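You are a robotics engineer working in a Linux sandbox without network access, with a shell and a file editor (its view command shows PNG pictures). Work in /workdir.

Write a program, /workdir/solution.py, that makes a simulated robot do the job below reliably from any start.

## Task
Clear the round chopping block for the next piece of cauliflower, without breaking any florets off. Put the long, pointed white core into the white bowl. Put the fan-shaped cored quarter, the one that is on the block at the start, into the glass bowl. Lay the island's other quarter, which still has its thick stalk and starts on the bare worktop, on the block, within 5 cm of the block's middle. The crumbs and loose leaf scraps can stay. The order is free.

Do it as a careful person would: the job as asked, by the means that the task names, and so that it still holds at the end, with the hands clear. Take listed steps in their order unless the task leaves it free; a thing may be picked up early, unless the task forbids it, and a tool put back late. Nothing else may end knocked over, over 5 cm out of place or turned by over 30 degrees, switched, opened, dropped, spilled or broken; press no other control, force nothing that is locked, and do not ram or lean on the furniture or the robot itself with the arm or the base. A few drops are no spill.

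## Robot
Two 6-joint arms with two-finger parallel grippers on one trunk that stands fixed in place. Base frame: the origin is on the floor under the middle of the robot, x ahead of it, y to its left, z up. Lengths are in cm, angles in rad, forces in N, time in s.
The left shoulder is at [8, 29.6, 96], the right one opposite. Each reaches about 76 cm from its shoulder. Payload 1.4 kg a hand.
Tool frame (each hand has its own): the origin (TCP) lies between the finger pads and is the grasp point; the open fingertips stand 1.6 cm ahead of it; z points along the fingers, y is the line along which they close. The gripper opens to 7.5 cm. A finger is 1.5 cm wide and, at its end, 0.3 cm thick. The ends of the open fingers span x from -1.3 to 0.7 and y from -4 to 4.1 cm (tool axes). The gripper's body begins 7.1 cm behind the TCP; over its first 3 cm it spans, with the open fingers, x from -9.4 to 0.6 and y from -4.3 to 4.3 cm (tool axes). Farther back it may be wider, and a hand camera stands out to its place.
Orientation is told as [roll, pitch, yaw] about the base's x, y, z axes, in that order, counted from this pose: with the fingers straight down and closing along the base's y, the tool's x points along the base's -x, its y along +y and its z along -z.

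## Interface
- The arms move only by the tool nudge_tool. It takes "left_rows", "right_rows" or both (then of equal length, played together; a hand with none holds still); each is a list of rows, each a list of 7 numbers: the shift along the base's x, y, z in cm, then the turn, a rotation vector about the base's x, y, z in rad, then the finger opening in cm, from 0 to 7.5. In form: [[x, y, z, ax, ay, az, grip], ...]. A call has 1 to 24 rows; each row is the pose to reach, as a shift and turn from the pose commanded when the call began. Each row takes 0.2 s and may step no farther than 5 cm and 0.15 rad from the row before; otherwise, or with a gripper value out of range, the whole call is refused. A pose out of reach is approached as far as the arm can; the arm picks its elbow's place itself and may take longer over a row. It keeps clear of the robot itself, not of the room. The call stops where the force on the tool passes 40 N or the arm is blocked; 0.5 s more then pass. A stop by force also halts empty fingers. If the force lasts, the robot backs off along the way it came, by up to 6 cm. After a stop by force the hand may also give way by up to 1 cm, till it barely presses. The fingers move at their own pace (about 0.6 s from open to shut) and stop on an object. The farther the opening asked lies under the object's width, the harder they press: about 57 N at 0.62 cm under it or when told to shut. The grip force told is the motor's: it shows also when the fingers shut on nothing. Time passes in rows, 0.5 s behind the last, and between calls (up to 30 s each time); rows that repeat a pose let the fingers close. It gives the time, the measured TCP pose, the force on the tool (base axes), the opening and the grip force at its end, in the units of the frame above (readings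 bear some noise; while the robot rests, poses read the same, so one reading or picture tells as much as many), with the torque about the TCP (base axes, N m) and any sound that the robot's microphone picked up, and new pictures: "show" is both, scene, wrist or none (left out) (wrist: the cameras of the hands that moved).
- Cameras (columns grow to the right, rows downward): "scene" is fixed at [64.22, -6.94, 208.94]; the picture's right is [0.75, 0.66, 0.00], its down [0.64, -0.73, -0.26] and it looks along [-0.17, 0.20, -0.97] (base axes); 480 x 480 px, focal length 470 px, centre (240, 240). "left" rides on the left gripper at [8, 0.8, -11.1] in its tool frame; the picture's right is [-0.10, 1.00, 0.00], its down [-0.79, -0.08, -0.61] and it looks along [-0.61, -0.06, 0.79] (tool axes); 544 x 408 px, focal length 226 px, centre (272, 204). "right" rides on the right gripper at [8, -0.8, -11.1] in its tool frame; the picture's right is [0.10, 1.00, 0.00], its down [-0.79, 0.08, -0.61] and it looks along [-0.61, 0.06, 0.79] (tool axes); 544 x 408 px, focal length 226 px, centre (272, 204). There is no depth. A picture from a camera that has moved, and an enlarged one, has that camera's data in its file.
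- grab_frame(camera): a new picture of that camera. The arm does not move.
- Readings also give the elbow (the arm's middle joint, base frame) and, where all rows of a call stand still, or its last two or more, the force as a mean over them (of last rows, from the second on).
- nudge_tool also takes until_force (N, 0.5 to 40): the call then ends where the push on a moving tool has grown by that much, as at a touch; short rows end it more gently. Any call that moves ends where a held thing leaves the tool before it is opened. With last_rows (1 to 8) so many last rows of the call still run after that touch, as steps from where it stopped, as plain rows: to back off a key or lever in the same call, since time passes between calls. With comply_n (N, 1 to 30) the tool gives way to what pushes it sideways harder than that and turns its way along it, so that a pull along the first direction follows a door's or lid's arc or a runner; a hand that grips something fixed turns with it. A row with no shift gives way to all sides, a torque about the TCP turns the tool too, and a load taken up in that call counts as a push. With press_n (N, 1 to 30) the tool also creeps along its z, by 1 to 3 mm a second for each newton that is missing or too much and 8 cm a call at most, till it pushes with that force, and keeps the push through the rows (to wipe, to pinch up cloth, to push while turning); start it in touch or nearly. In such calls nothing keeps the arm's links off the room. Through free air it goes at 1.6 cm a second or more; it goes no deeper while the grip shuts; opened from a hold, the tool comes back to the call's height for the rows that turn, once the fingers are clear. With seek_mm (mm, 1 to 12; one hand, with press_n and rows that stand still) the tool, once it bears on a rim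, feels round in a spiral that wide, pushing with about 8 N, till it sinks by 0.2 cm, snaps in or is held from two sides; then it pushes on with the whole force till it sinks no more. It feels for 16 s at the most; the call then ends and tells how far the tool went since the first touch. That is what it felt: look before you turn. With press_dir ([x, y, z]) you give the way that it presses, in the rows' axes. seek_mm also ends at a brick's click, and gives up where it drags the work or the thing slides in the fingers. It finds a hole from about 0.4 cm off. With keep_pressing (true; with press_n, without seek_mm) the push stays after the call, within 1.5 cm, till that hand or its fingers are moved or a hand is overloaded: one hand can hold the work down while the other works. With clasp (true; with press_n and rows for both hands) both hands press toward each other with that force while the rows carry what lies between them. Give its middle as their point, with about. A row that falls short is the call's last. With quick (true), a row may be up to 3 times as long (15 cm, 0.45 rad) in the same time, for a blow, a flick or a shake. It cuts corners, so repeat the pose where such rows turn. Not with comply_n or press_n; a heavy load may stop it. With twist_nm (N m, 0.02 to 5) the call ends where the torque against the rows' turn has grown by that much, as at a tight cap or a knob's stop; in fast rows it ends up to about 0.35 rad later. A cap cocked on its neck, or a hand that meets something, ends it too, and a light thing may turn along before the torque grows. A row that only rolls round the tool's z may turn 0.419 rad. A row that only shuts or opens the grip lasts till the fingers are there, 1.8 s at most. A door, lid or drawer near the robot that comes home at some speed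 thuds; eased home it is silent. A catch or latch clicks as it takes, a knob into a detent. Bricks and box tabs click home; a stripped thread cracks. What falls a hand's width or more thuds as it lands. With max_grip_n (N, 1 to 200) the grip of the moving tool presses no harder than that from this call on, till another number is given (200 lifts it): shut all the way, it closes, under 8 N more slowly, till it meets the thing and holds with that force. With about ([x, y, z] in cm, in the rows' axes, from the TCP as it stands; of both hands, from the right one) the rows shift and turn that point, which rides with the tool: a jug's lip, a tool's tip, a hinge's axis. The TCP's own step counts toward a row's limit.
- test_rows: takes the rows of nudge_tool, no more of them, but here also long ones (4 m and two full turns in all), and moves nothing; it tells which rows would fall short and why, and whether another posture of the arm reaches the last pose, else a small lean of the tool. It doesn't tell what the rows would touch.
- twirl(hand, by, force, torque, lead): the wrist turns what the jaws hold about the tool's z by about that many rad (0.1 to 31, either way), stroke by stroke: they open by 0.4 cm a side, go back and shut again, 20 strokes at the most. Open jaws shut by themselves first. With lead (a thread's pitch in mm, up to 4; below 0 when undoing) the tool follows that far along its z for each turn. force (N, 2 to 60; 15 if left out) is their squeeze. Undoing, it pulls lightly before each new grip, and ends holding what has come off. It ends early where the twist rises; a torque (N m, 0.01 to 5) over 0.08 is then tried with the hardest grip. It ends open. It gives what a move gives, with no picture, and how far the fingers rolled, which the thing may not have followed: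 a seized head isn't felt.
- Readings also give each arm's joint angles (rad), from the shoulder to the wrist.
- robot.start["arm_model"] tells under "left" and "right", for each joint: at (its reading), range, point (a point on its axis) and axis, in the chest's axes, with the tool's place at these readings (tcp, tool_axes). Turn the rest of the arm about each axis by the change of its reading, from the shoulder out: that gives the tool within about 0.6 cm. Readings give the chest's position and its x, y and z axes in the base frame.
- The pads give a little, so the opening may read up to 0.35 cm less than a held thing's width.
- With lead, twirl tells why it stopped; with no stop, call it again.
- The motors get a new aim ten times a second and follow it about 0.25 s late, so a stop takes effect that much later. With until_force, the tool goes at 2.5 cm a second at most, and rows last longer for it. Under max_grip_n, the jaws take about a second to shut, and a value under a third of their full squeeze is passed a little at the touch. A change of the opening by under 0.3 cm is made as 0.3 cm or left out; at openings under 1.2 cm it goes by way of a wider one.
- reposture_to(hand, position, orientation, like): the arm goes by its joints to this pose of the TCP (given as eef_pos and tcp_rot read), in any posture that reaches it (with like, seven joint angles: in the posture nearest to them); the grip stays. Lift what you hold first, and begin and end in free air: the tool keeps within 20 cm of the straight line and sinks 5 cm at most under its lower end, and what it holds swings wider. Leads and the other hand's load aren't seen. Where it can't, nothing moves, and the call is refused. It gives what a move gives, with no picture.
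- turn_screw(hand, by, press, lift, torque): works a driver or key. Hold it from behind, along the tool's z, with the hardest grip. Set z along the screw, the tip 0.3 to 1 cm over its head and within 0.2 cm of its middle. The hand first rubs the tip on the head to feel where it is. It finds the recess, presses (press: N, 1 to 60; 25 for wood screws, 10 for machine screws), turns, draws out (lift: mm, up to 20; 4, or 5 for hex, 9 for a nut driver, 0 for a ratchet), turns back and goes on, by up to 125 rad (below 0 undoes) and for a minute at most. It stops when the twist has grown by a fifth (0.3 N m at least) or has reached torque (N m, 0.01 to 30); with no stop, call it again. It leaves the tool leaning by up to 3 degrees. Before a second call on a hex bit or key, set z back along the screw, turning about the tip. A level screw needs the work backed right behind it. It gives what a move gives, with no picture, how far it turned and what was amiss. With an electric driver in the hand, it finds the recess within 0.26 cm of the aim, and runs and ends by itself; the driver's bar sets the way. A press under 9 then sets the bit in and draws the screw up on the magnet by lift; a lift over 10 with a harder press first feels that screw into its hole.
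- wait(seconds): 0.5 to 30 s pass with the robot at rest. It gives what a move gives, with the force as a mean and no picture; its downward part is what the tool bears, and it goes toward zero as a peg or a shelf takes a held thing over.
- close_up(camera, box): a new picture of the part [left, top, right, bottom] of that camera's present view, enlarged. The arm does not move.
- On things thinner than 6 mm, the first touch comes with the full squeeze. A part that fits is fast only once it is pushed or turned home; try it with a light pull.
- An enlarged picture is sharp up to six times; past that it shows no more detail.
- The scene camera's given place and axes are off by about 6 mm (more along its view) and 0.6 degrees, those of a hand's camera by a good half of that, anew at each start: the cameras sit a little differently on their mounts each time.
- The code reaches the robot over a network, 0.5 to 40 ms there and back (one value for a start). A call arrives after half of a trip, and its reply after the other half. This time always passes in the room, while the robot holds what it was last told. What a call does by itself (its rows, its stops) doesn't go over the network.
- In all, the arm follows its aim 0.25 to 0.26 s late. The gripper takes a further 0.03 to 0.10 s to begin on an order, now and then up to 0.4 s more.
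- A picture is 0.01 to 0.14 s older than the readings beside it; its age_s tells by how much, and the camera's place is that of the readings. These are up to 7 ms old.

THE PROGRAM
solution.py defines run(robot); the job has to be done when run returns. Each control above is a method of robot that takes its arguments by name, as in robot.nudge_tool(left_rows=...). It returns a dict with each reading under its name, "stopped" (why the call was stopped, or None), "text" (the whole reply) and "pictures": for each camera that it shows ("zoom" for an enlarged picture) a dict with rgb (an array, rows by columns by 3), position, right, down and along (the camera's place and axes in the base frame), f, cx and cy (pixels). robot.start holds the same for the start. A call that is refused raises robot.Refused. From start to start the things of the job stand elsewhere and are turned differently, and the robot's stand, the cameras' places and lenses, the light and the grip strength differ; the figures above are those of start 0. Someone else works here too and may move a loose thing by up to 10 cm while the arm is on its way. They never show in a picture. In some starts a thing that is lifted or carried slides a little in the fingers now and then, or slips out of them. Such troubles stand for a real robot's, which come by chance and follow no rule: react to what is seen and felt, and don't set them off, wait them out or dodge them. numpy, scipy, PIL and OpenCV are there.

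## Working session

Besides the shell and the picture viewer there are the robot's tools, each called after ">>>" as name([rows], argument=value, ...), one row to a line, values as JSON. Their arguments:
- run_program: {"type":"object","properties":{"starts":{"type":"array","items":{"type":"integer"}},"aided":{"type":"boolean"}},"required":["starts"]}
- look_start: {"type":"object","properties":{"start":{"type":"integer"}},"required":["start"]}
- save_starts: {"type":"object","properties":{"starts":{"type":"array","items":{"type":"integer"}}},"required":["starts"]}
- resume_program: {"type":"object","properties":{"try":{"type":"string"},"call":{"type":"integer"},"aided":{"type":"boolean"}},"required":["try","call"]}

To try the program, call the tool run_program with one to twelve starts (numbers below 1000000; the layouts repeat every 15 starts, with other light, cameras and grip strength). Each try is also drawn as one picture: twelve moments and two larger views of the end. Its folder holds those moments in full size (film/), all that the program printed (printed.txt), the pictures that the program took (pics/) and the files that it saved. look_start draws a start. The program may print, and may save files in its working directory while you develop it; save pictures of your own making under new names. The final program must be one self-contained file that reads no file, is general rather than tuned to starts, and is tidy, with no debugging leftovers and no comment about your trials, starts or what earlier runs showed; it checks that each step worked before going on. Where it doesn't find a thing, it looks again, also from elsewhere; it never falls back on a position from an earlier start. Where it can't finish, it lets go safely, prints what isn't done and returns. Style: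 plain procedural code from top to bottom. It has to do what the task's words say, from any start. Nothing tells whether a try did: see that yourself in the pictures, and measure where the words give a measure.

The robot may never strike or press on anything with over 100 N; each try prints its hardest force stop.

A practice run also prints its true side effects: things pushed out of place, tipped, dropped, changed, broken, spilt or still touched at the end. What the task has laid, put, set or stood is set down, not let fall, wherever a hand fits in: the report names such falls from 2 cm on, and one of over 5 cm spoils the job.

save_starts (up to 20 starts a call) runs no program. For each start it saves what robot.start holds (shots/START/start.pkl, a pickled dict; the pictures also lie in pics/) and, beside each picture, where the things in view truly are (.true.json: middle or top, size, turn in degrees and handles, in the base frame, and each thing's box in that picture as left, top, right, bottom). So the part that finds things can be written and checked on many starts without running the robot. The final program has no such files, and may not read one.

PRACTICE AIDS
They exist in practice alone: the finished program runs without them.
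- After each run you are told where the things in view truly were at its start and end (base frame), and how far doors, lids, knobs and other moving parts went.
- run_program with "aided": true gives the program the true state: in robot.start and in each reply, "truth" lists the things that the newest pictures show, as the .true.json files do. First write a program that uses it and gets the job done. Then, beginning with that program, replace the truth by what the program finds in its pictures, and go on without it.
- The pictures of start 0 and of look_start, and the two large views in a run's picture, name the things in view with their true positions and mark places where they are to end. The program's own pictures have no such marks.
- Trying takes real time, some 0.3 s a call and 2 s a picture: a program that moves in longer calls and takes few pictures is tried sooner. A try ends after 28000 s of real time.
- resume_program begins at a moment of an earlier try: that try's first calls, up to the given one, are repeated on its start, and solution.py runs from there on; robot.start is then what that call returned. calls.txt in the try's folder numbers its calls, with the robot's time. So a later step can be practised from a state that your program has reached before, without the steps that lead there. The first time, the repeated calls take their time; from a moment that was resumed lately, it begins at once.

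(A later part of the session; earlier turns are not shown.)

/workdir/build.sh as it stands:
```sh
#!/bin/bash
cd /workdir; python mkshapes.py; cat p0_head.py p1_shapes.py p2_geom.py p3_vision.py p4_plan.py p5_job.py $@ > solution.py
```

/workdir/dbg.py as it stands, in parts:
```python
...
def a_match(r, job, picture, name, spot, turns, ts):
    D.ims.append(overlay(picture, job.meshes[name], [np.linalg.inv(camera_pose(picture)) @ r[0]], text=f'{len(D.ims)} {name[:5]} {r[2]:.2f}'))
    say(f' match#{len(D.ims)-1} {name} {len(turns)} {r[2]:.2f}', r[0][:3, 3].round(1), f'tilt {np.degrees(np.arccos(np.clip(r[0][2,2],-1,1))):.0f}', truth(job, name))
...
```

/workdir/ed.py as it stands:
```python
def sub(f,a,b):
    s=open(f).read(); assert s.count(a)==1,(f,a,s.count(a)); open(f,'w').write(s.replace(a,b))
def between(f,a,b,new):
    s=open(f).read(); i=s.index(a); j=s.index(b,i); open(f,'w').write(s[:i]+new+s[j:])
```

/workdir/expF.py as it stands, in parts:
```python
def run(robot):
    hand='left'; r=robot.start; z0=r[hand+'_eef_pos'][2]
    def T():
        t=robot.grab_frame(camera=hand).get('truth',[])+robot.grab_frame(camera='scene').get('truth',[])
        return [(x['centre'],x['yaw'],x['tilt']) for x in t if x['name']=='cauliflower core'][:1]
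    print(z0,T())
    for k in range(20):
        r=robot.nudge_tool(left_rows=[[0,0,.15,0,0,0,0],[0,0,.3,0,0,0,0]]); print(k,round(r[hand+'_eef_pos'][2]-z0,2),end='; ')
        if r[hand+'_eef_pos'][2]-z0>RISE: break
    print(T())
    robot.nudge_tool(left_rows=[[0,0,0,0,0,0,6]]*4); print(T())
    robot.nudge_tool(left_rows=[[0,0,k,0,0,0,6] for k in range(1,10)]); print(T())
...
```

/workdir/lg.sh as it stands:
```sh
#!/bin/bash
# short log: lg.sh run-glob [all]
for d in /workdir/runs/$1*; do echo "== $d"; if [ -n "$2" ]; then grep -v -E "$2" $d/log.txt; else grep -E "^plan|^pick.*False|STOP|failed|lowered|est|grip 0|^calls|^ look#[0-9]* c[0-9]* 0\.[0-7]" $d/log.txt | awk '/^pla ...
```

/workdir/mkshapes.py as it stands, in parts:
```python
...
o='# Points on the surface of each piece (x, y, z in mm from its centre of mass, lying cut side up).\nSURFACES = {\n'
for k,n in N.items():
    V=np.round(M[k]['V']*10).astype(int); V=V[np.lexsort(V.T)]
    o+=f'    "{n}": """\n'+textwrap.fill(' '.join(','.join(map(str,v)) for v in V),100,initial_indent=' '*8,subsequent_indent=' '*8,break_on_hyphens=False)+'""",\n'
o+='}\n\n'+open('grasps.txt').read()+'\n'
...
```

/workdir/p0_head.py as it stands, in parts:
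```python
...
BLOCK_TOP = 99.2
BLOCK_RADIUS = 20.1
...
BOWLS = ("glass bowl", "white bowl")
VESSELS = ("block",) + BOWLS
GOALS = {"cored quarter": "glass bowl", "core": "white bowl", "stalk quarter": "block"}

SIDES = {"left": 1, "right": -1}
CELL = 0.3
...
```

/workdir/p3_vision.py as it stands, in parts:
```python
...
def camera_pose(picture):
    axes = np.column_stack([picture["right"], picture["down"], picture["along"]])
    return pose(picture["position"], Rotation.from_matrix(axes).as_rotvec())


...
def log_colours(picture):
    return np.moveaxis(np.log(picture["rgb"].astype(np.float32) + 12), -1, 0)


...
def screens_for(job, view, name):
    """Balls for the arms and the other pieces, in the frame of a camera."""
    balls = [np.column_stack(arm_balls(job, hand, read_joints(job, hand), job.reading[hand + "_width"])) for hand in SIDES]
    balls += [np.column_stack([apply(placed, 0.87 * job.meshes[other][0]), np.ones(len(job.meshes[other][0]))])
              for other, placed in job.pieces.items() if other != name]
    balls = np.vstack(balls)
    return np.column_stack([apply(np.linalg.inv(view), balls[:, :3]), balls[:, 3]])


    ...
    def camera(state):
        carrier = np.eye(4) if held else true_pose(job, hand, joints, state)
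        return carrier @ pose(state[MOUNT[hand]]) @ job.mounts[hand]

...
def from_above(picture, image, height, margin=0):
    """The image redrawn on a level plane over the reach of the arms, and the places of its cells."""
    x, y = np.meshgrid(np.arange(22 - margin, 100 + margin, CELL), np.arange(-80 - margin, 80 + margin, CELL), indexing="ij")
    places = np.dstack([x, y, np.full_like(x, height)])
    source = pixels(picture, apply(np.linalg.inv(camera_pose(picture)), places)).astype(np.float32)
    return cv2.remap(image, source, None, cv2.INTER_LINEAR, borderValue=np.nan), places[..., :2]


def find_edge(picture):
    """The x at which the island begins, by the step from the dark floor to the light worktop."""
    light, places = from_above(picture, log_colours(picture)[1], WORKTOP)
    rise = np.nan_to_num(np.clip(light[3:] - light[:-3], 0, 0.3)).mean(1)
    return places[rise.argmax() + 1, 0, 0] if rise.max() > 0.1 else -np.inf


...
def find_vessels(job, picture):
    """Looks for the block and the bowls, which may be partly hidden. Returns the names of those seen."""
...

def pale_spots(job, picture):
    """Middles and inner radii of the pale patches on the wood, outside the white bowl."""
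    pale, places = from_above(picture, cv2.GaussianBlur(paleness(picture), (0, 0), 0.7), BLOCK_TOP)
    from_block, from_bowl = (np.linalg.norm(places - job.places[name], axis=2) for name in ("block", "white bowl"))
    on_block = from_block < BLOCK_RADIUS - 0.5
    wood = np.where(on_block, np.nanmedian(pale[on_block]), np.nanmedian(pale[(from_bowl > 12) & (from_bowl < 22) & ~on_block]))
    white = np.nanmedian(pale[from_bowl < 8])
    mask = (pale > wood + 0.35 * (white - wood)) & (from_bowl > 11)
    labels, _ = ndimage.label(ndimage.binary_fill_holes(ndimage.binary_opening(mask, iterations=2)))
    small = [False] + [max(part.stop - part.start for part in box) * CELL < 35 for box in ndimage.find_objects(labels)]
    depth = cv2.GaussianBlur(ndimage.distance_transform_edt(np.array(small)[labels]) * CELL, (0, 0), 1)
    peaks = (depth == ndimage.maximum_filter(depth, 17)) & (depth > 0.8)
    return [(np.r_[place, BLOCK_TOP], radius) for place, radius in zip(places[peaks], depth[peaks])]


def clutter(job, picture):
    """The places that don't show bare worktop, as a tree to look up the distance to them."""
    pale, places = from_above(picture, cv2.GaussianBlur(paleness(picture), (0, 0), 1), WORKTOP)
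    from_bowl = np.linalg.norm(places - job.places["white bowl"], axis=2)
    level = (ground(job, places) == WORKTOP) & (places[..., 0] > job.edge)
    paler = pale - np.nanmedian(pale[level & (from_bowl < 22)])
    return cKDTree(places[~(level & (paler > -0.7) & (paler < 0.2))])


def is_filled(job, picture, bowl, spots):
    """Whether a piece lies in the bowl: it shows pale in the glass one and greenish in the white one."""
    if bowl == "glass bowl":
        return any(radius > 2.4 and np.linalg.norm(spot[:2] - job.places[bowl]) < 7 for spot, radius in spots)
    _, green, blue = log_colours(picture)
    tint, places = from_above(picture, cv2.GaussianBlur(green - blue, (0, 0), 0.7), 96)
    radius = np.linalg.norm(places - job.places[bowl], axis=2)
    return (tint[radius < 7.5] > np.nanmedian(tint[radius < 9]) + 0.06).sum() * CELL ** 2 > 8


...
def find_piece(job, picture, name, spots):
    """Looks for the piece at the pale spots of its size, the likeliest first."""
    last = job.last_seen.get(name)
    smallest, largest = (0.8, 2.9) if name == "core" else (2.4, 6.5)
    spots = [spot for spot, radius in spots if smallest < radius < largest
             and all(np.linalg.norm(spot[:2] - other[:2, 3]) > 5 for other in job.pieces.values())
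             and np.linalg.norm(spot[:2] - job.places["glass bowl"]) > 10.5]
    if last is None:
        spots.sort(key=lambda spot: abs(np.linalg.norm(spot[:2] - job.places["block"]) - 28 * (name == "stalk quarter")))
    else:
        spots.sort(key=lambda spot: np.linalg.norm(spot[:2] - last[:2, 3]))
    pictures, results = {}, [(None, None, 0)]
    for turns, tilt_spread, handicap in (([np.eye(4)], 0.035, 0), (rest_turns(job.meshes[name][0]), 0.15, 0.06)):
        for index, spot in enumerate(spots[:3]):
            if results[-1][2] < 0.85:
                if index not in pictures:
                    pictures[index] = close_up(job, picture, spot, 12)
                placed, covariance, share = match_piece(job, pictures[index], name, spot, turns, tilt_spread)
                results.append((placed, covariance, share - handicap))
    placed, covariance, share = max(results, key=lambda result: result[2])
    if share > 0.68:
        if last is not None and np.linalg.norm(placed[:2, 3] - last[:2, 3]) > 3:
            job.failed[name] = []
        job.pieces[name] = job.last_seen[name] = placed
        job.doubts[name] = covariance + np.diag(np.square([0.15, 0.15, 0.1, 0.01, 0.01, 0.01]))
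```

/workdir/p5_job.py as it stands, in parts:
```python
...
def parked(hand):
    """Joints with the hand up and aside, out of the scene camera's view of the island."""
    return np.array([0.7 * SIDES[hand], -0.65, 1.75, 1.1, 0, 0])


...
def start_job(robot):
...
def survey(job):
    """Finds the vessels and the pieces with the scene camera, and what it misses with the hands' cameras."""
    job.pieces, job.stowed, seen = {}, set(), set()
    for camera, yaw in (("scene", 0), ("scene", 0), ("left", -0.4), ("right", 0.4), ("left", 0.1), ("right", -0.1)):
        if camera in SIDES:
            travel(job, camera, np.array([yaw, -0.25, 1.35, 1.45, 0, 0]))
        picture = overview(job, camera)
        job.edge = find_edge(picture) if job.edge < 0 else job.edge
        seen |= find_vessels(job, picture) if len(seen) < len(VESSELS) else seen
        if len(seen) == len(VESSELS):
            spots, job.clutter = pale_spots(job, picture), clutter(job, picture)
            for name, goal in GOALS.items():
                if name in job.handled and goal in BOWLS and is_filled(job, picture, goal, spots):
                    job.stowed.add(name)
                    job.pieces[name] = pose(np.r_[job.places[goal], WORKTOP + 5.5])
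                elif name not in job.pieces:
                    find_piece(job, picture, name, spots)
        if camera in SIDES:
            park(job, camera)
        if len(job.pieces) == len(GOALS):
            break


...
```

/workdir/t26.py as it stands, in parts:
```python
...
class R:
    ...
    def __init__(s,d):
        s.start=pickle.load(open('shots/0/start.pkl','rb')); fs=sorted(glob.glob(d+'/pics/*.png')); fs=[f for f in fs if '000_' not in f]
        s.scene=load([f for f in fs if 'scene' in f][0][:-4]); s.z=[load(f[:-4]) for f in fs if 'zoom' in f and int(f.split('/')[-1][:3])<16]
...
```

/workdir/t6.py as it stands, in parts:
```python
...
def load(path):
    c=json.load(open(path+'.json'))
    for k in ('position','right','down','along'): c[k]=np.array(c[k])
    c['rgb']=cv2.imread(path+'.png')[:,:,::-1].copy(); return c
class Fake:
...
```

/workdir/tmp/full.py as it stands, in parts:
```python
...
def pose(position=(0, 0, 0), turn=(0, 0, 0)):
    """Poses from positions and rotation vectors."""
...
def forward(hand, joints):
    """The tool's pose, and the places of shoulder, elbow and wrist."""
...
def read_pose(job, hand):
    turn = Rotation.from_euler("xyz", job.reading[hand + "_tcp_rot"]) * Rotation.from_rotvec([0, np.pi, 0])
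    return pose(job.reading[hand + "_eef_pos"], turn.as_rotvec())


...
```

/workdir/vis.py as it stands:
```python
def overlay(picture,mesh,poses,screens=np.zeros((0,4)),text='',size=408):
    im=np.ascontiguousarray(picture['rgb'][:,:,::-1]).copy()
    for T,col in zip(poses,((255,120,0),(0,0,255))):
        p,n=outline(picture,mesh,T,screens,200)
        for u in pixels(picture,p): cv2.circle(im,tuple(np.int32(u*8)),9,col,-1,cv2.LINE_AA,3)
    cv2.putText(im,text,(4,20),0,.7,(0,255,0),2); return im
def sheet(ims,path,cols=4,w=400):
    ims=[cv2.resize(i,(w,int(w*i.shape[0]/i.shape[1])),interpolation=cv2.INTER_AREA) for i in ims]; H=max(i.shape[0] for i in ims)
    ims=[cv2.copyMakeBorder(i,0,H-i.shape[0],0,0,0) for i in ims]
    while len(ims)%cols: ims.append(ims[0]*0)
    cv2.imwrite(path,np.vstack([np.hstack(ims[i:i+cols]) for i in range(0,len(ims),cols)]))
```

View /workdir/tmp/a.png

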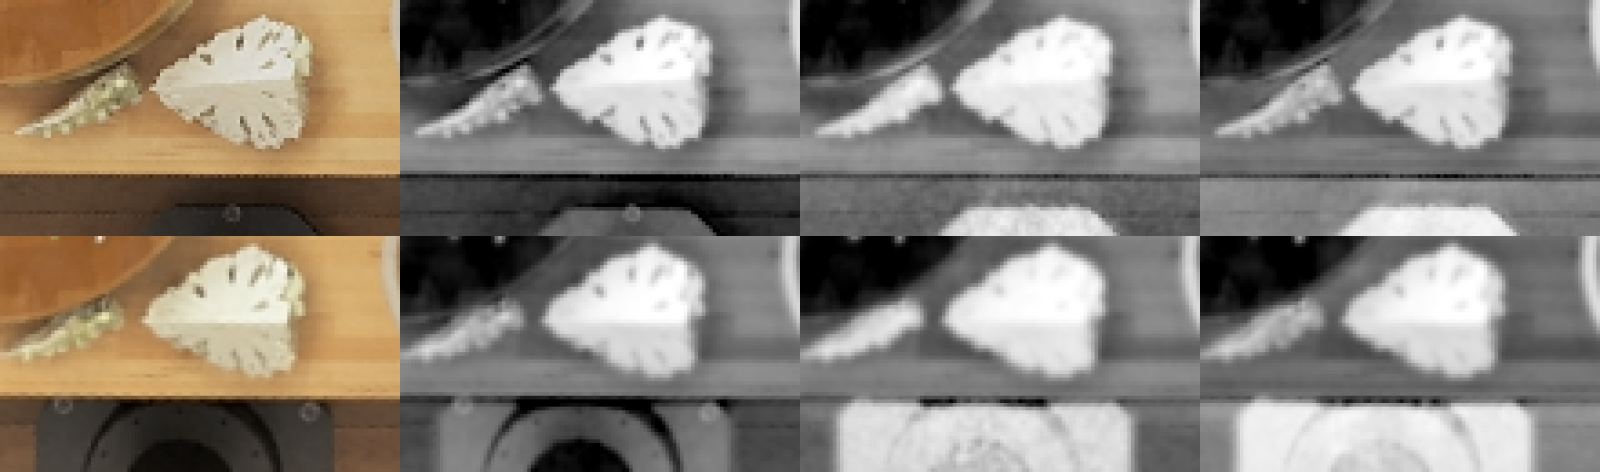

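View /workdir/tmp/b.png

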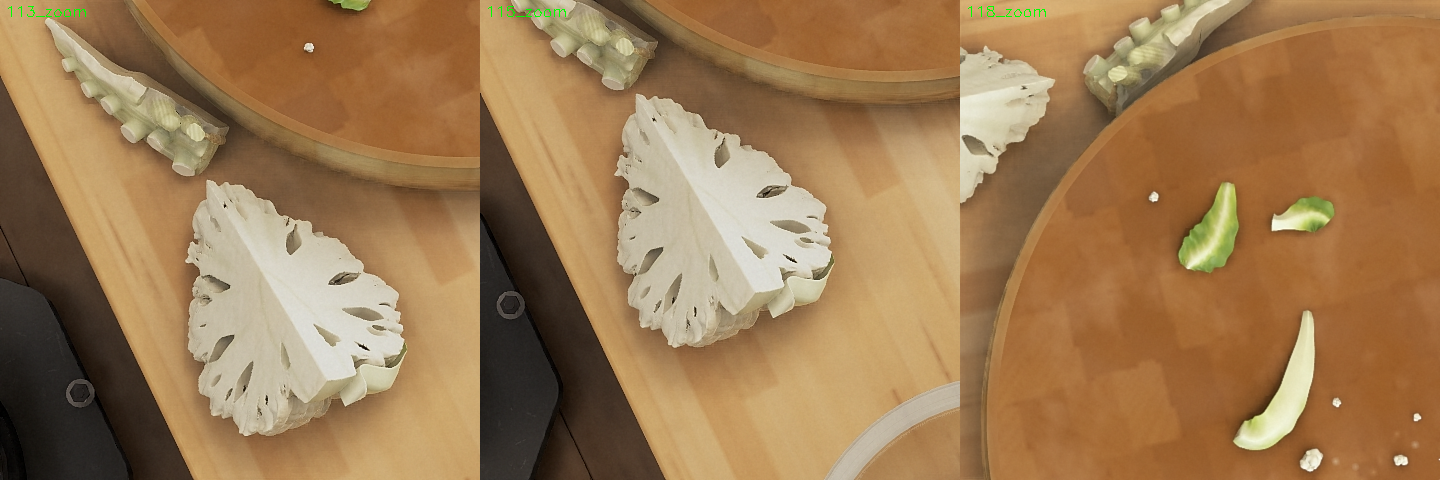

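```bash
cd /workdir && cat > e1.py <<'E'
from ed import *
sub('p0_head.py','GOALS = {"cored quarter": "glass bowl", "core": "white bowl", "stalk quarter": "block"}','GOALS = {"cored quarter": "glass bowl", "stalk quarter": "block", "core": "white bowl"}')
between('p3_vision.py','def pale_spots(','def clutter(','''def pale_spots(job, picture):
    """Middles and inner radii of the patches that are less red than the wood, outside the white bowl."""
    red, green, _ = log_colours(picture)
    pale, places = from_above(picture, cv2.GaussianBlur(green - red, (0, 0), 0.7), BLOCK_TOP)
    from_block, from_bowl = (np.linalg.norm(places - job.places[name], axis=2) for name in ("block", "white bowl"))
    on_block = from_block < BLOCK_RADIUS - 0.5
    on_worktop = (from_bowl > 12) & (from_bowl < 22) & ~on_block
    wood = np.where(on_block, np.nanmedian(pale[on_block]), np.nanmedian(pale[on_worktop]))
    white = np.nanmedian(pale[from_bowl < 8])
    mask = (pale > (wood + white) / 2) & (from_bowl > 11) & (places[..., 0] > job.edge + 2)
    labels, _ = ndimage.label(ndimage.binary_fill_holes(ndimage.binary_opening(mask, iterations=2)))
    small = [False] + [max(part.stop - part.start for part in box) * CELL < 35 for box in ndimage.find_objects(labels)]
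    depth = cv2.GaussianBlur(ndimage.distance_transform_edt(np.array(small)[labels]) * CELL, (0, 0), 1)
    peaks = (depth == ndimage.maximum_filter(depth, 17)) & (depth > 0.8)
    return [(np.r_[place, BLOCK_TOP], radius) for place, radius in zip(places[peaks], depth[peaks])]


''')
sub('p3_vision.py','''    """Balls for the arms and the other pieces, in the frame of a camera."""
''','''    """Balls for the arms, the other pieces and the block's rim, in the frame of a camera."""
''')
sub('p3_vision.py','''    balls = np.vstack(balls)
''','''    balls += [np.r_[job.places["block"] + (BLOCK_RADIUS - 2) * np.array([np.cos(angle), np.sin(angle)]), BLOCK_TOP - 2.2, 2]
              for angle in np.linspace(0, 2 * np.pi, 60)]
    balls = np.vstack(balls)
''')
E
cat ed.py; python e1.py; ./build.sh; cat > t36.py <<'E'
# spots + is_filled margins on all scene pictures with parked arms (those followed by a zoom or the last)
from t6 import *
import sys
ims=[]
for d in sorted(sum((glob.glob('runs/'+a+'*') for a in sys.argv[1:]),[])):
    fs=sorted(glob.glob(d+'/pics/*.png')); ss=[f for f,n in zip(fs,fs[1:]) if 'scene' in f and 'zoom' in n]
    job=start_job(Fake(1)); o=[]
    for f in ss[:5]:
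        p=load(f[:-4]); find_vessels(job,p); job.edge=find_edge(p)
        sp=pale_spots(job,p)
        _, green, blue = log_colours(p)
        tint, places = from_above(p, cv2.GaussianBlur(green - blue, (0, 0), 0.7), 96)
        radius = np.linalg.norm(places - job.places['white bowl'], axis=2)
        a=(tint[radius < 7.5] > np.nanmedian(tint[radius < 9]) + 0.06).sum() * CELL ** 2
        g=max([r for s,r in sp if np.linalg.norm(s[:2]-job.places['glass bowl'])<7]+[0])
        o.append(f'{len(sp)}s g{g:.1f} w{a:.0f}')
        if len(o) in (1,3) and len(ims)<24:
            im=np.uint8(np.nan_to_num(np.dstack([from_above(p,p['rgb'][...,k].astype(np.float32),BLOCK_TOP)[0] for k in (2,1,0)])))
            for s,r in sp: cv2.circle(im,(int((s[1]+80)/CELL),int((s[0]-22)/CELL)),int(r/CELL),(255,0,0),1)
            ims.append(im[::-1,::-1][20:,20:440].copy())
    print(d[5:],' | '.join(o))
sheet(ims,'tmp/a.png',4,420)
E
python t36.py 024 021 019 017
```

```text
def sub(f,a,b):
    s=open(f).read(); assert s.count(a)==1,(f,a,s.count(a)); open(f,'w').write(s.replace(a,b))
def between(f,a,b,new):
    s=open(f).read(); i=s.index(a); j=s.index(b,i); open(f,'w').write(s[:i]+new+s[j:])
017_start1 4s g0.0 w0 | 4s g5.0 w0 | 4s g4.9 w0 | 4s g5.0 w0 | 4s g5.0 w0
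017_start2 5s g0.0 w0 | 4s g4.7 w0 | 4s g4.7 w0 | 4s g4.7 w0 | 3s g4.8 w31
017_start5 8s g0.0 w0 | 8s g4.6 w0 | 5s g4.7 w33 | 4s g4.7 w33
017_start6 5s g0.0 w0 | 5s g4.6 w0 | 4s g4.7 w37 | 5s g4.7 w37 | 5s g4.7 w37
019_start18 5s g0.0 w0 | 5s g4.7 w0 | 4s g4.7 w22 | 4s g4.7 w21
019_start21 8s g0.0 w0 | 9s g4.9 w0 | 9s g4.9 w0 | 9s g4.9 w26 | 7s g5.0 w25
019_start29 17s g0.0 w0 | 11s g4.8 w0 | 15s g4.8 w0 | 21s g4.8 w22 | 8s g4.8 w21
019_start34 7s g0.0 w0 | 9s g4.6 w0 | 8s g4.9 w38 | 6s g5.0 w38
021_start45 7s g0.8 w0 | 7s g4.6 w0 | 5s g4.6 w11 | 5s g4.6 w11
021_start48 8s g0.0 w0 | 9s g4.6 w0 | 10s g4.7 w14 | 10s g4.6 w15
021_start49 9s g0.0 w0 | 9s g4.8 w0 | 14s g4.9 w15 | 11s g4.8 w15
021_start50 11s g0.0 w0 | 10s g5.0 w0 | 10s g5.0 w39 | 8s g5.0 w40
021_start51 5s g0.0 w0 | 5s g4.6 w0 | 4s g4.7 w12 | 4s g4.6 w12
021_start55 5s g0.0 w0 | 6s g5.0 w0 | 4s g5.0 w31 | 4s g5.0 w31
021_start56 8s g0.0 w0 | 8s g4.7 w0 | 6s g4.7 w33 | 7s g4.7 w33
021_start59 6s g0.0 w0 | 6s g4.8 w0 | 5s g4.9 w16 | 5s g4.9 w15 | 5s g4.9 w16
024_start66 6s g0.0 w0 | 6s g4.6 w0 | 8s g4.8 w25 | 9s g4.8 w25
024_start74 5s g0.0 w0 | 5s g4.9 w0 | 5s g4.9 w0 | 5s g4.9 w0 | 5s g4.9 w0
024_start81 4s g0.0 w0 | 5s g4.9 w0 | 6s g4.9 w26 | 5s g5.0 w25
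024_start89 7s g0.0 w0 | 7s g4.8 w0 | 6s g4.8 w0 | 6s g4.8 w0 | 6s g4.8 w0
```

View /workdir/tmp/a.png

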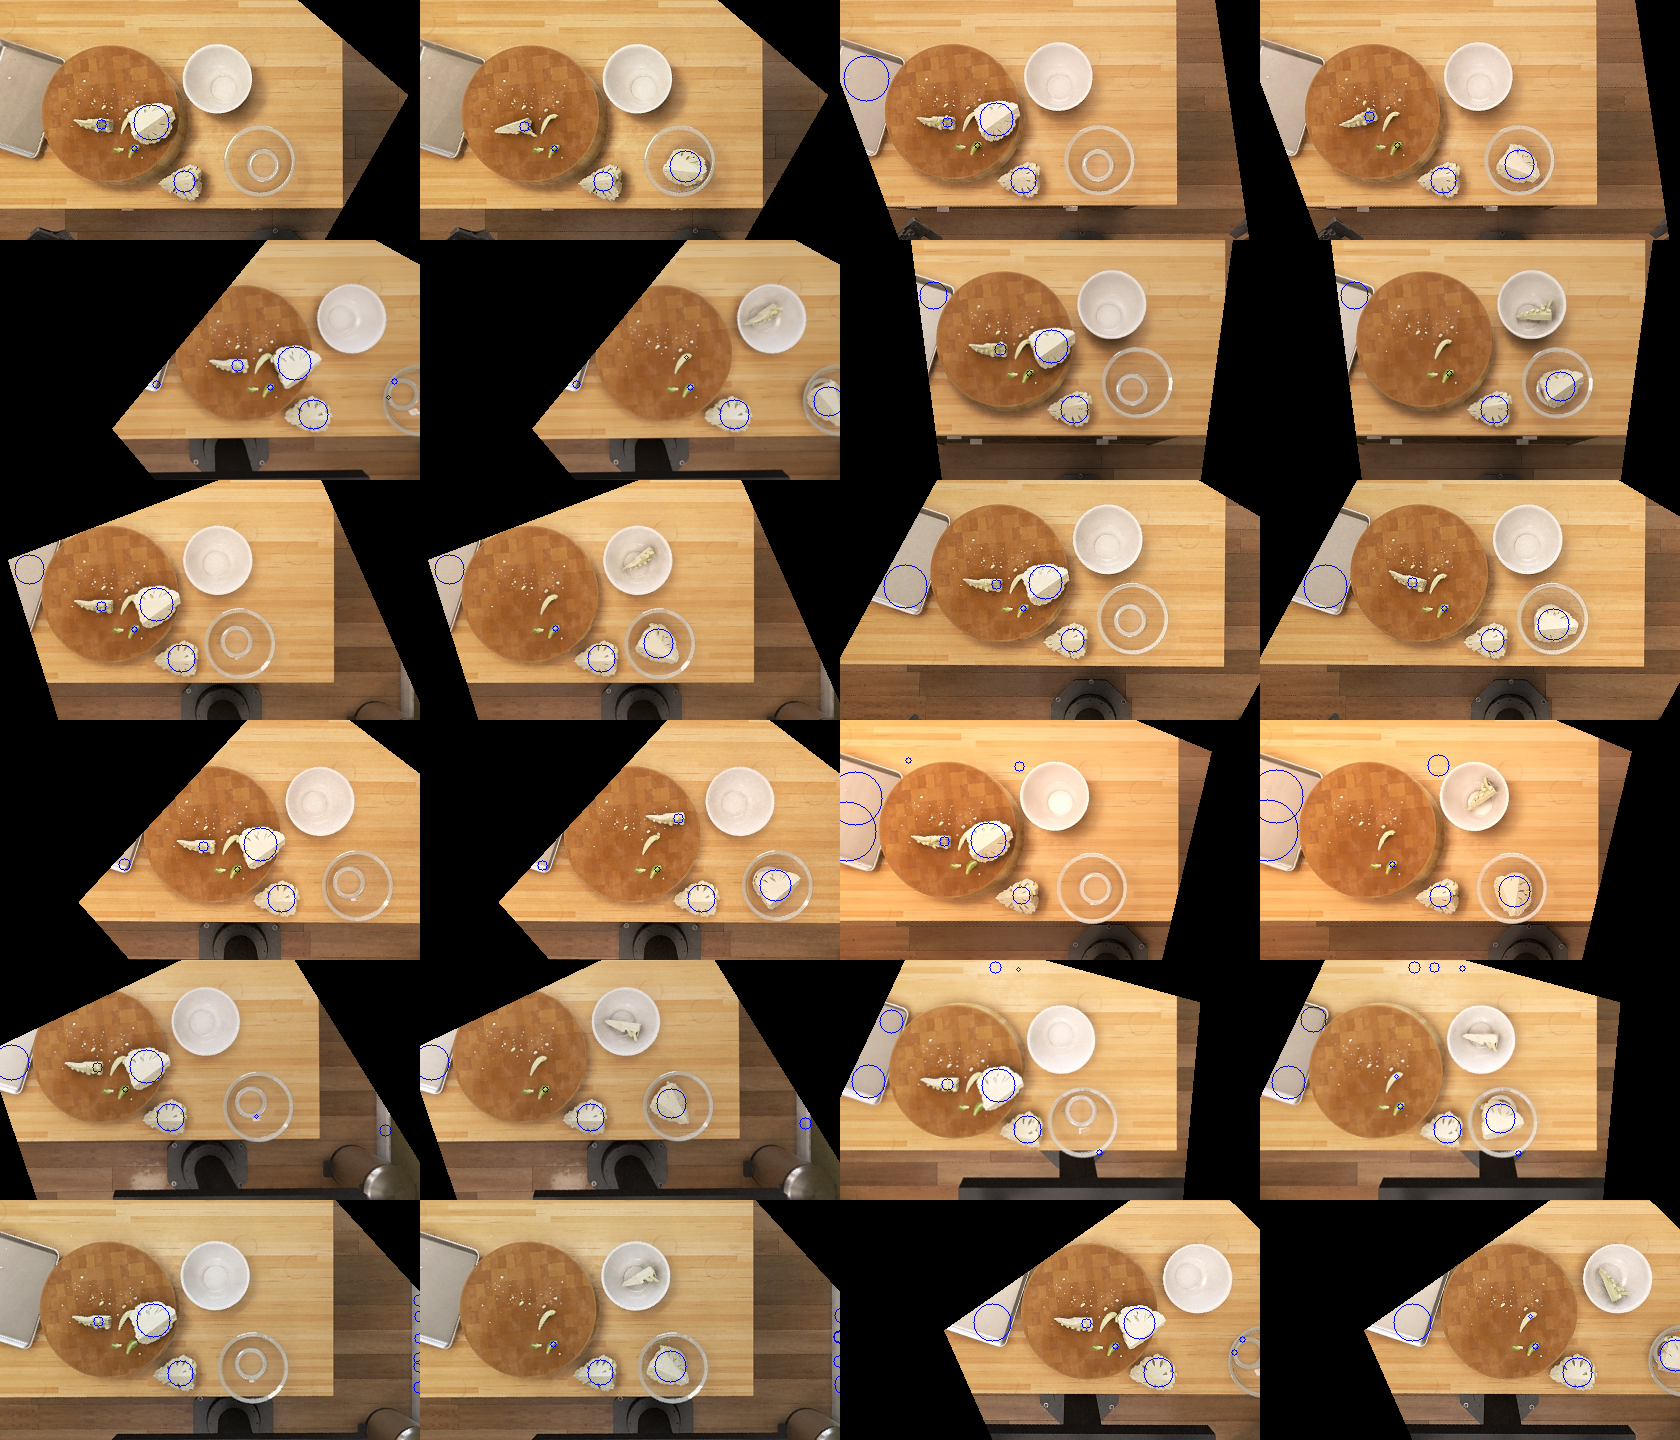

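```bash
cd /workdir && cat > e1.py <<'E'
from ed import *
sub('p3_vision.py','* CELL ** 2 > 8','* CELL ** 2 > 4')
sub('p3_vision.py','(0.8, 2.9) if name == "core" else (2.4, 6.5)','(0.8, 2.9) if name == "core" else (2.0, 6.5)')
sub('p3_vision.py','(pale > (wood + white) / 2)','(pale > wood + 0.45 * (white - wood))')
sub('p5_job.py','if name in job.handled and goal in BOWLS and is_filled(job, picture, goal, spots):','if camera == "scene" and name in job.handled and goal in BOWLS and is_filled(job, picture, goal, spots):')
E
python e1.py; ./build.sh; cat > t37.py <<'E'
from t6 import *
import sys
ims=[]
class R:
    Refused=Exception
    def __init__(s,d,k):
        s.start=pickle.load(open('shots/0/start.pkl','rb')); fs=sorted(glob.glob(d+'/pics/*.png'))
        f=[f for f in fs if 'scene' in f][k]; s.scene=load(f[:-4]); i=fs.index(f); s.z=[load(f[:-4]) for f in fs[i:i+9] if 'zoom' in f]
    def grab_frame(s,camera): return {'pictures':{camera:s.scene}}
    def close_up(s,camera,box):
        c=s.scene; k=480/(box[2]-box[0]); z=dict(c,f=c['f']*k,cx=(c['cx']-box[0])*k,cy=(c['cy']-box[1])*k)
        z['rgb']=cv2.resize(c['rgb'][box[1]:box[3],box[0]:box[2]],None,fx=k,fy=k,interpolation=cv2.INTER_CUBIC)
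        for y in s.z:
            if np.hypot((z['cx']-240)/z['f']-(y['cx']-240)/y['f'],(z['cy']-240)/z['f']-(y['cy']-240)/y['f'])<.0: z=y
        return {'pictures':{'zoom':z}}
old=solution.match_piece
def mp(job,p,name,spot,turns,t):
    r=old(job,p,name,spot,turns,t); print(f'{name[:5]}{len(turns)} {r[2]:.2f} {r[0][:3,3].round(1)}'); ims.append(overlay(p, job.meshes[name], [np.linalg.inv(camera_pose(p)) @ r[0]],screens_for(job,camera_pose(p),name), text=f'{name[:5]} {r[2]:.2f}')); return r
solution.match_piece=mp
solution.travel=lambda *a:None; solution.park=lambda *a:None
for d in ('024_start74','024_start89'):
    r=R('runs/'+d,5); job=start_job(r); job.handled={'core','cored quarter'}; job.last_seen['core']=pose((39,3,92.8)); job.last_seen['stalk quarter']=pose((40,-10,95))
    for h in SIDES:
        T=forward(h,parked(h))[0]; job.reading[h+'_eef_pos']=T[:3,3]; job.reading[h+'_tcp_rot']=(Rotation.from_matrix(T[:3,:3])*Rotation.from_rotvec([0,np.pi,0]).inv()).as_euler('xyz')
    survey(job); print(job.stowed,list(job.pieces))
    if '74' in d: mp(job,r.z[0],'core',np.array([40.,4,99.2]),[np.eye(4)],.035)
sheet(ims[:8],'tmp/a.png',4,400)
E
python t37.py
```

```text
stalk1 1.00 [ 40.7 -10.6  94.8]
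core1 0.91 [39.1  3.  92.9]
{'cored quarter'} ['cored quarter', 'stalk quarter', 'core']
core1 0.79 [39.2  3.1 92.9]
stalk1 0.95 [ 40.4 -10.   94.8]
core1 0.87 [38.7  4.3 92.9]
{'cored quarter'} ['cored quarter', 'stalk quarter', 'core']
```

View /workdir/tmp/a.png

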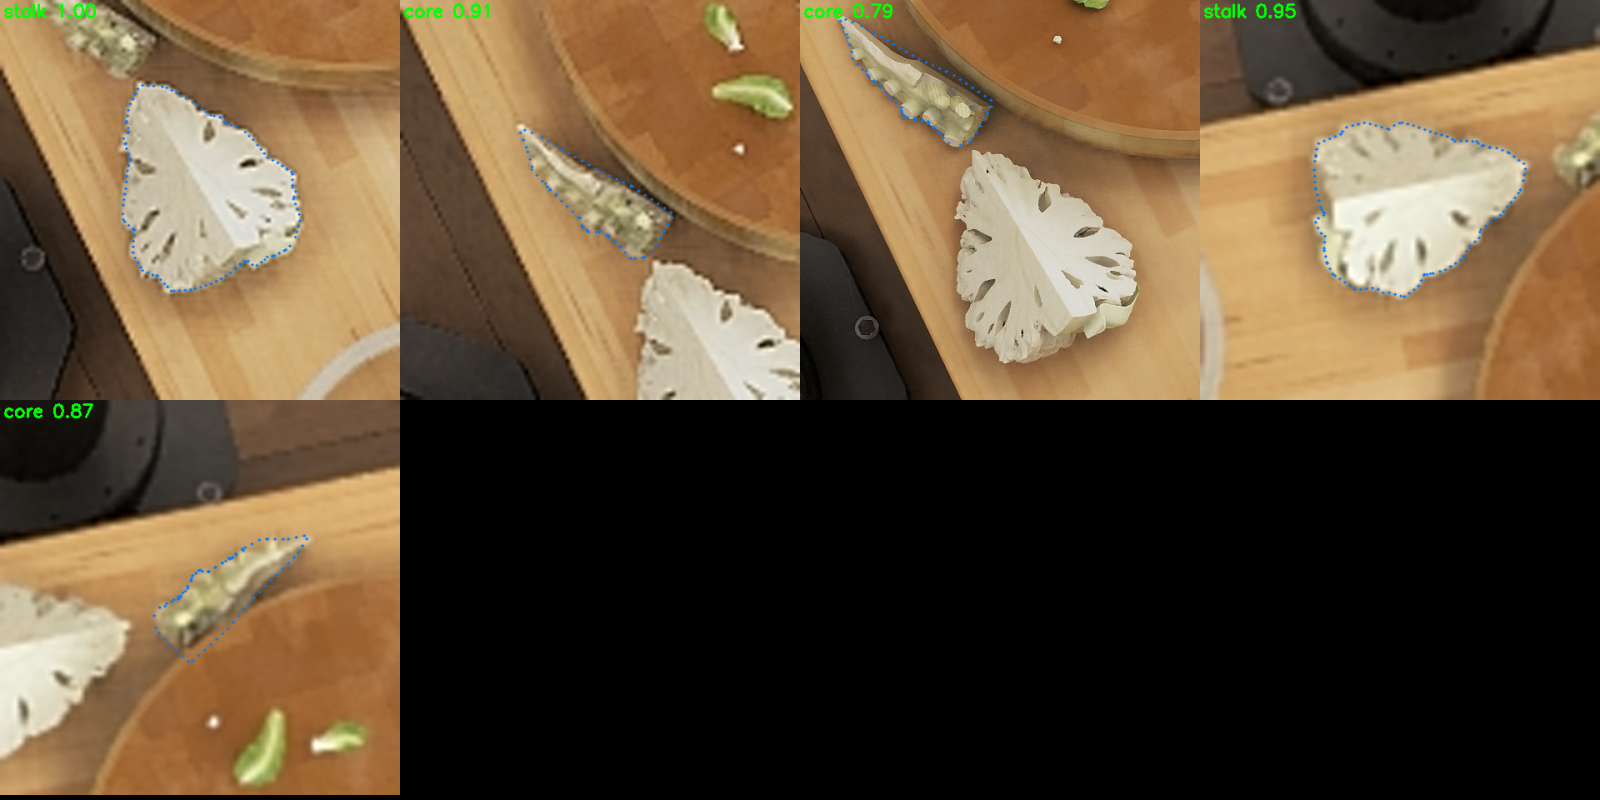

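```bash
cd /workdir && cat > e1.py <<'E'
from ed import *
sub('p3_vision.py','''    balls += [np.r_[job.places["block"] + (BLOCK_RADIUS - 2) * np.array([np.cos(angle), np.sin(angle)]), BLOCK_TOP - 2.2, 2]
              for angle in np.linspace(0, 2 * np.pi, 60)]
''','''    rim = job.places["block"] + (BLOCK_RADIUS - 1) * pose(turn=np.outer(np.arange(90), [0, 0, 0.07]))[:, :2, 0]
    balls += [np.r_[place, BLOCK_TOP - 1.4, 1.3] for place in rim]
''')
E
python e1.py; ./build.sh dbg.py
```

```text
(no output)
```

>>> run_program(starts=[104,119], aided=true)

```text
start 104: the program ran to its end; ended at 803 s after 404 calls; force stops 1, the hardest at 43 N; side effects: none; picture: runs/025_start104/film.png
truly, at the start (base frame, cm): cauliflower core middle [56.2, 14.8, 102.0], turned 90.0 degrees; white bowl middle [70.0, -22.0, 95.9], turned 90.0 degrees; cored cauliflower quarter middle [55.4, -3.2, 105.4], turned 90.0 degrees; glass bowl middle [45.0, -33.2, 96.1], turned 158.0 degrees; cauliflower quarter middle [40.0, -11.1, 98.4], turned -90.0 degrees; chopping block top [60.0, 10.0, 99.2], turned 90.0 degrees; small leaf scrap middle [49.2, 7.6, 99.5], turned 90.0 degrees; green leaf scrap middle [48.8, 2.9, 99.7], turned 90.0 degrees; round chopping block middle [60.0, 10.1, 95.3], turned 90.0 degrees; cauliflower floret middle [37.8, -14.0, 96.5], turned -90.0 degrees; east island top drawer middle [55.2, 35.0, 76.2], slid to 0.0 (shut 0.0, open 42.0); pale leaf rib middle [56.8, 4.3, 99.8], turned 90.0 degrees; cauliflower leaf middle [42.7, -14.8, 96.7], turned -90.0 degrees; cauliflower floret middle [39.6, -5.6, 95.1], turned -90.0 degrees; cauliflower floret middle [52.5, -1.4, 104.6], turned 90.0 degrees; cauliflower floret middle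 [37.2, -12.6, 94.4], turned -90.0 degrees
truly, at the end (base frame, cm): cauliflower core middle [37.5, 3.6, 94.1], turned 117.0 degrees; white bowl middle [70.0, -22.0, 95.9], turned 90.0 degrees; cored cauliflower quarter middle [43.6, -33.1, 98.1], turned 82.0 degrees; glass bowl middle [45.1, -33.2, 96.1], turned 158.0 degrees; cauliflower quarter middle [60.7, 9.5, 106.2], turned -76.0 degrees; chopping block top [60.2, 10.1, 99.2], turned 90.0 degrees; cauliflower floret middle [45.5, -38.4, 97.8], turned 82.0 degrees; cauliflower floret middle [40.9, -30.9, 97.1], turned 82.0 degrees; cauliflower floret middle [42.7, -36.7, 95.5], turned 82.0 degrees; cauliflower floret middle [41.7, -32.9, 94.7], turned 82.0 degrees; cauliflower floret middle [47.3, -36.4, 95.6], turned 82.0 degrees; cauliflower floret middle [45.9, -30.1, 95.8], turned 82.0 degrees; cauliflower floret middle [47.5, -32.3, 94.9], turned 82.0 degrees; cauliflower leaf middle [48.0, -29.3, 94.6], turned 82.0 degrees
truly, parts that move: east island top drawer slides from 0 (shut) to 420 (open) mm: 0 at the start, 0 to 0 on the way, 0 at the end
Not done: the core was not seen in the white bowl.

start 119: the program ran to its end; ended at 293 s after 175 calls; force stops 0; side effects: none; picture: runs/025_start119/film.png
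truly, at the start (base frame, cm): cauliflower core middle [56.2, 14.8, 102.0], turned 90.0 degrees; white bowl middle [70.0, -22.0, 95.9], turned 90.0 degrees; cored cauliflower quarter middle [55.4, -3.2, 105.4], turned 90.0 degrees; glass bowl middle [45.0, -33.2, 96.1], turned 158.0 degrees; cauliflower quarter middle [40.0, -11.1, 98.4], turned -90.0 degrees; chopping block top [60.0, 10.0, 99.2], turned 90.0 degrees; cauliflower floret middle [37.8, -14.0, 96.5], turned -90.0 degrees; cauliflower leaf middle [42.7, -14.8, 96.7], turned -90.0 degrees; cauliflower floret middle [37.2, -12.6, 94.4], turned -90.0 degrees; cauliflower floret middle [42.6, -13.6, 96.4], turned -90.0 degrees; cauliflower floret middle [42.8, -12.4, 94.2], turned -90.0 degrees; cauliflower floret middle [37.3, -9.0, 94.0], turned -90.0 degrees; east island top drawer middle [55.2, 35.0, 76.2], slid to 0.0 (shut 0.0, open 42.0); cauliflower floret middle [42.3, -8.6, 93.9], turned -90.0 degrees; sheet pan middle [66.4, 42.8, 92.6], turned 72.0 degrees
truly, at the end (base frame, cm): cauliflower core middle [37.4, 2.5, 94.2], turned 119.0 degrees; white bowl middle [70.0, -22.0, 95.9], turned 90.0 degrees; cored cauliflower quarter middle [43.7, -33.1, 98.1], turned 90.0 degrees; glass bowl middle [45.0, -33.2, 96.1], turned 158.0 degrees; cauliflower quarter middle [60.9, 9.9, 106.3], turned -64.0 degrees; chopping block top [60.0, 10.0, 99.2], turned 90.0 degrees; cauliflower floret middle [40.8, -31.3, 97.2], turned 90.0 degrees; cauliflower floret middle [46.3, -38.1, 97.7], turned 90.0 degrees; cauliflower floret middle [43.3, -36.7, 95.4], turned 90.0 degrees; cauliflower floret middle [41.8, -33.1, 94.7], turned 90.0 degrees; cauliflower floret middle [45.6, -29.8, 95.8], turned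 90.0 degrees; cauliflower floret middle [47.9, -35.8, 95.6], turned 90.0 degrees; cauliflower floret middle [47.5, -31.7, 94.9], turned 90.0 degrees; cauliflower leaf middle [47.5, -28.7, 94.7], turned 90.0 degrees
truly, parts that move: east island top drawer slides from 0 (shut) to 420 (open) mm: 0 at the start, 0 to 0 on the way, 0 at the end
Not done: the core was not seen in the white bowl.
```

```bash
cd /workdir; ./lg.sh 025_start119 'xxxx' | sed -n '/placed c8/,$p' | grep -v -E 'stalk|vessels' | tail -40; ./lg.sh 025_start104 'match|vessels' | sed -n '/placed c1[23]/,$p' | head -70
```

```text
placed c120 [37.2 2.8 92.6]
 grip 6.0 c121 w5.95 F0.1 dz 0.2
survey c131 ['cored quarter', 'stalk quarter', 'core'] {'cored quarter'}
plan stalk quarter right 1.5/1.2 g[ 1 -24 19] z[ 0.92 0.08 -0.39] y[0.27 0.61 0.75] rel z 102.6 tilt 1
 look#32 c133 0.92/3 step [-0.6 -0.6 0.2] 1d miss [ -3.13 5.4 -13.86] [ 0. 0. -0.] w7.5 lag [ 0.1 -0.3 0.1] T[40.0, -11.1, 98.4] y-90 t0
plan stalk quarter right 0.0/1.2 g[ 1 -24 19] z[ 0.94 0.04 -0.33] y[0.25 0.6 0.76] rel z 102.6 tilt 2
 look#33 c136 0.91/1 step [ 0.2 -0.2 0.5] 1d miss [-0.04 -0.22 -6.45] [-1. 1. -0.] w7.5 lag [-0. 0.1 -0.4] T[40.0, -11.1, 98.4] y-90 t0
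 look#34 c139 0.82/3 step [ 0.1 0.1 -0.1] 4d miss [ 0.25 -0. -3.5 ] [ 1. -4. 1.] w7.5 lag [0.3 0.3 0.2] T[40.0, -11.1, 98.4] y-90 t0
 look#35 c142 0.87/3 step [ 0.1 0.1 -0.1] 2d miss [ 0.15 -0.14 -1.58] [ 0. -1. 2.] w7.5 lag [0.3 0.3 0.5] T[40.0, -11.0, 98.4] y-89 t1
 look#36 c145 0.82/3 step [ 0. -0. 0.] 1d miss [-0.01 -0.12 -0.03] [ 0. -1. -1.] w7.5 lag [0.4 0.5 0.6] T[40.1, -11.1, 98.4] y-87 t0
 grip 0 c146 w7.05 F29.1 dz 0.0
pick c149 True
 look#37 c150 0.79/3 step [-0.1 0.1 -0. ] 1d miss [ 0.02 -0.1 0.03] [ 1. -1. 0.] w7.05 lag [0.9 0.6 2.9] T[40.4, -10.8, 101.7] y-86 t2
 look#38 c154 0.77/3 step [0.2 0.1 0.3] 2d miss [ 0.25 -0.31 -0.07] [-2. -0. 0.] w7.05 lag [-0.4 0.2 -0.1] T[59.6, 9.2, 108.2] y-74 t2
 lowered c162 off [0.4 0.4 1.2] com [ 59.7 11. 104. ] F [0.3, -1.0, -1.1]
 est [ 60.5 10.1 107.6] T[60.0, 9.5, 106.3] y-74 t5
placed c163 [ 59.7 11. 104. ]
 grip 7.5 c164 w7.5 F0.0 dz -0.0
survey c174 ['cored quarter', 'stalk quarter', 'core'] {'cored quarter'}
plan core right 4.1/2.0 g[-10 -6 9] z[ 0.47 0.11 -0.88] y[0.75 0.47 0.46] rel z 98.7 tilt 52
 look#44 c176 0.91/1 step [-0.1 0.3 1.1] 3d miss [ 0.52 0.11 -11.27] [ 1. 1. -3.] w7.5 lag [-0.2 0.2 0.4] T[37.1, 3.5, 94.1] y120 t3
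plan core right 3.1/1.9 g[-11 -6 9] z[ 0.45 0.16 -0.88] y[0.71 0.54 0.46] rel z 98.6 tilt 50
 look#45 c180 0.92/1 step [ 0.1 -0. 0.1] 1d miss [-0.08 0.24 -6.64] [ 1. 0. -0.] w6.01 lag [ 0.2 -0.2 -0.2] T[37.1, 3.5, 94.1] y120 t3
 look#46 c184 0.89/1 step [ 0.1 -0.1 -0.2] 1d miss [-0.3 0.17 -3.88] [ 1. -0. -0.] w6.01 lag [ 0.2 -0.2 0.1] T[37.1, 3.5, 94.1] y120 t3
 look#47 c188 0.89/1 step [ 0. -0. 0.] 0d miss [-0.21 0.56 -4.4 ] [ 0. 0. -0.] w6.01 lag [ 0.1 -0.1 0.5] T[37.1, 3.5, 94.1] y120 t3
 look#48 c191 0.91/1 step [0. 0.2 0.1] 0d miss [ 0.15 0.33 -2.44] [ 0. 0. -0.] w6.01 lag [ 0.3 -0.4 -0.8] T[37.1, 3.5, 94.1] y120 t3
 look#49 c194 0.89/1 step [ 0.1 -0. -0.1] 0d miss [-0.1 0.37 -1.33] [ 1. 0. -0.] w5.99 lag [ 1. -0.4 -1.8] T[37.1, 3.5, 94.1] y120 t3
 look#50 c196 0.94/1 step [ 0. -0. -0.1] 0d miss [-0.16 0.38 -1.27] [ 1. 1. -0.] w5.97 lag [ 1.3 -0.3 -2.3] T[37.1, 3.5, 94.1] y120 t3
 touched c200 lag 2.7 over plan [-0.28 -0.17 1.04] F [-9.4, -8.1, 23.6]
 STOP c201 stopped in row 1 (right hand): the force on the tool passed its limit at 43 N (the readings are from after the stop); the commanded pose is
 grip 0 c201 w5.07 F0.0 dz 0.0
pick c203 False
 grip 6.0 c204 w5.99 F0.1 dz -7.8
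survey c212 ['cored quarter', 'stalk quarter', 'core'] {'cored quarter'}
plan core right 9.1/1.9 g[-13 -5 11] z[ 0.61 0.08 -0.79] y[0.66 0.49 0.56] rel z 98.6 tilt 58
plan relay None
 look#56 c215 0.91/3 step [-0.6 0.1 0.9] 6d miss [ 1.35 2.04 -11.67] [ 5. -2. -1.] w7.49 lag [ 0.4 -0. 0.3] T[37.5, 3.6, 94.1] y117 t5
plan None core
survey c220 ['cored quarter', 'stalk quarter', 'core'] {'cored quarter'}
plan core right 10.5/1.9 g[-13 -7 10] z[ 0.54 0.22 -0.82] y[0.66 0.5 0.56] rel z 98.5 tilt 49
plan relay None
 look#62 c222 0.92/3 step [-0. -0.1 0.9] 7d miss [ 1.5 1.32 -12.04] [ 6. -3. -1.] w7.49 lag [ 0.4 -0.2 -0.1] T[37.5, 3.6, 94.1] y117 t5
plan None core
survey c227 ['cored quarter', 'stalk quarter', 'core'] {'cored quarter'}
plan core right 12.0/1.9 g[-13 -7 10] z[ 0.54 0.22 -0.82] y[0.66 0.5 0.56] rel z 98.5 tilt 49
plan relay None
 look#68 c230 0.89/3 step [ 0.3 -0.1 0.6] 8d miss [ 0.71 1.46 -11.52] [ 7. -2. -0.] w7.49 lag [ 0.1 0.3 -0.5] T[37.5, 3.6, 94.1] y117 t5
plan None core
survey c236 ['cored quarter', 'stalk quarter', 'core'] {'cored quarter'}
plan core right 11.3/2.8 g[-13 -7 10] z[ 0.54 0.22 -0.82] y[-0.66 -0.5 -0.56] rel z 96.8 tilt 72
plan relay ('left', np.float64(8.5), array([36.9, -7.7]), np.float64(-0.3877804511659911))
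 look#74 c238 0.80/3 step [-0.8 0.1 0.6] 4d miss [-7.48 -0.2 -9.15] [ 55. -2. 167.] w7.5 lag [ 0.1 0.2 -0.1] T[37.5, 3.6, 94.1] y117 t5
plan core left 7.1/1.7 g[-13 -1 9] z[ 0.74 -0.3 -0.6 ] y[0.66 0.5 0.56] rel z 93.7 tilt 11
 look#75 c241 0.81/3 step [-0.2 -0.1 0. ] 0d miss [-0.61 0.79 -6.62] [ 0. -0. -0.] w5.95 lag [ 0.1 -0.4 0.2] T[37.5, 3.6, 94.1] y117 t5
 look#76 c243 0.74/3 step [-0.1 -0. 0.1] 0d miss [-0.42 0.58 -4.18] [ 0. 0. -0.] w5.95 lag [ 0.1 -0.5 0.2] T[37.5, 3.6, 94.1] y117 t5
 look#77 c247 0.80/3 step [ 0.3 -0.5 -0.1] 4d miss [-0.67 0.27 -2.49] [ 3. -2. 2.] w5.95 lag [-0. -0.2 -0.1] T[37.5, 3.6, 94.1] y117 t5
 look#78 c251 0.78/3 step [-0.1 0.4 0.3] 2d miss [-0.19 0.65 -2.19] [ 0. 2. -0.] w5.95 lag [-0.2 -0.2 -0.1] T[37.5, 3.6, 94.1] y117 t5
 look#79 c255 0.80/3 step [-0.1 -0. 0.6] 1d miss [-0.36 0.6 -1.43] [ 0. 0. -0.] w5.89 lag [ 0.8 -0.1 -1.2] T[37.5, 3.6, 94.1] y117 t5
 look#80 c257 0.79/3 step [-0. -0.1 0.1] 0d miss [-0.46 0.6 -1.47] [1. 1. 0.] w5.88 lag [ 1.4 -0.4 -1.7] T[37.5, 3.6, 94.1] y117 t5
 look#81 c258 0.83/3 step [-0. -0. 0.1] 0d miss [-0.44 0.63 -1.54] [ 1. 1. -0.] w5.88 lag [ 1.4 -0.4 -1.7] T[37.5, 3.6, 94.1] y117 t5
pick c258 False
 grip 6.0 c259 w5.88 F0.0 dz -10.4
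survey c268 ['cored quarter', 'stalk quarter', 'core'] {'cored quarter'}
plan core right 13.2/4.4 g[-13 -13 10] z[ 0.15 0.65 -0.74] y[-0.66 -0.5 -0.56] rel z 96.9 tilt 54
plan relay ('left', np.float64(10.0), array([37.4, -9.1]), np.float64(-0.42801515263353096))
 look#87 c270 0.82/3 step [ 0.5 -0.5 0.6] 5d miss [-12.41 0.21 -2.89] [108. 3. 143.] w7.46 lag [-0. 0.1 -0.2] T[37.5, 3.6, 94.1] y117 t5
plan None core
survey c276 ['cored quarter', 'stalk quarter', 'core'] {'cored quarter'}
plan core right 12.0/4.0 g[-13 -5 11] z[ 0.61 0.09 -0.79] y[-0.66 -0.5 -0.56] rel z 96.8 tilt 77
plan relay None
```

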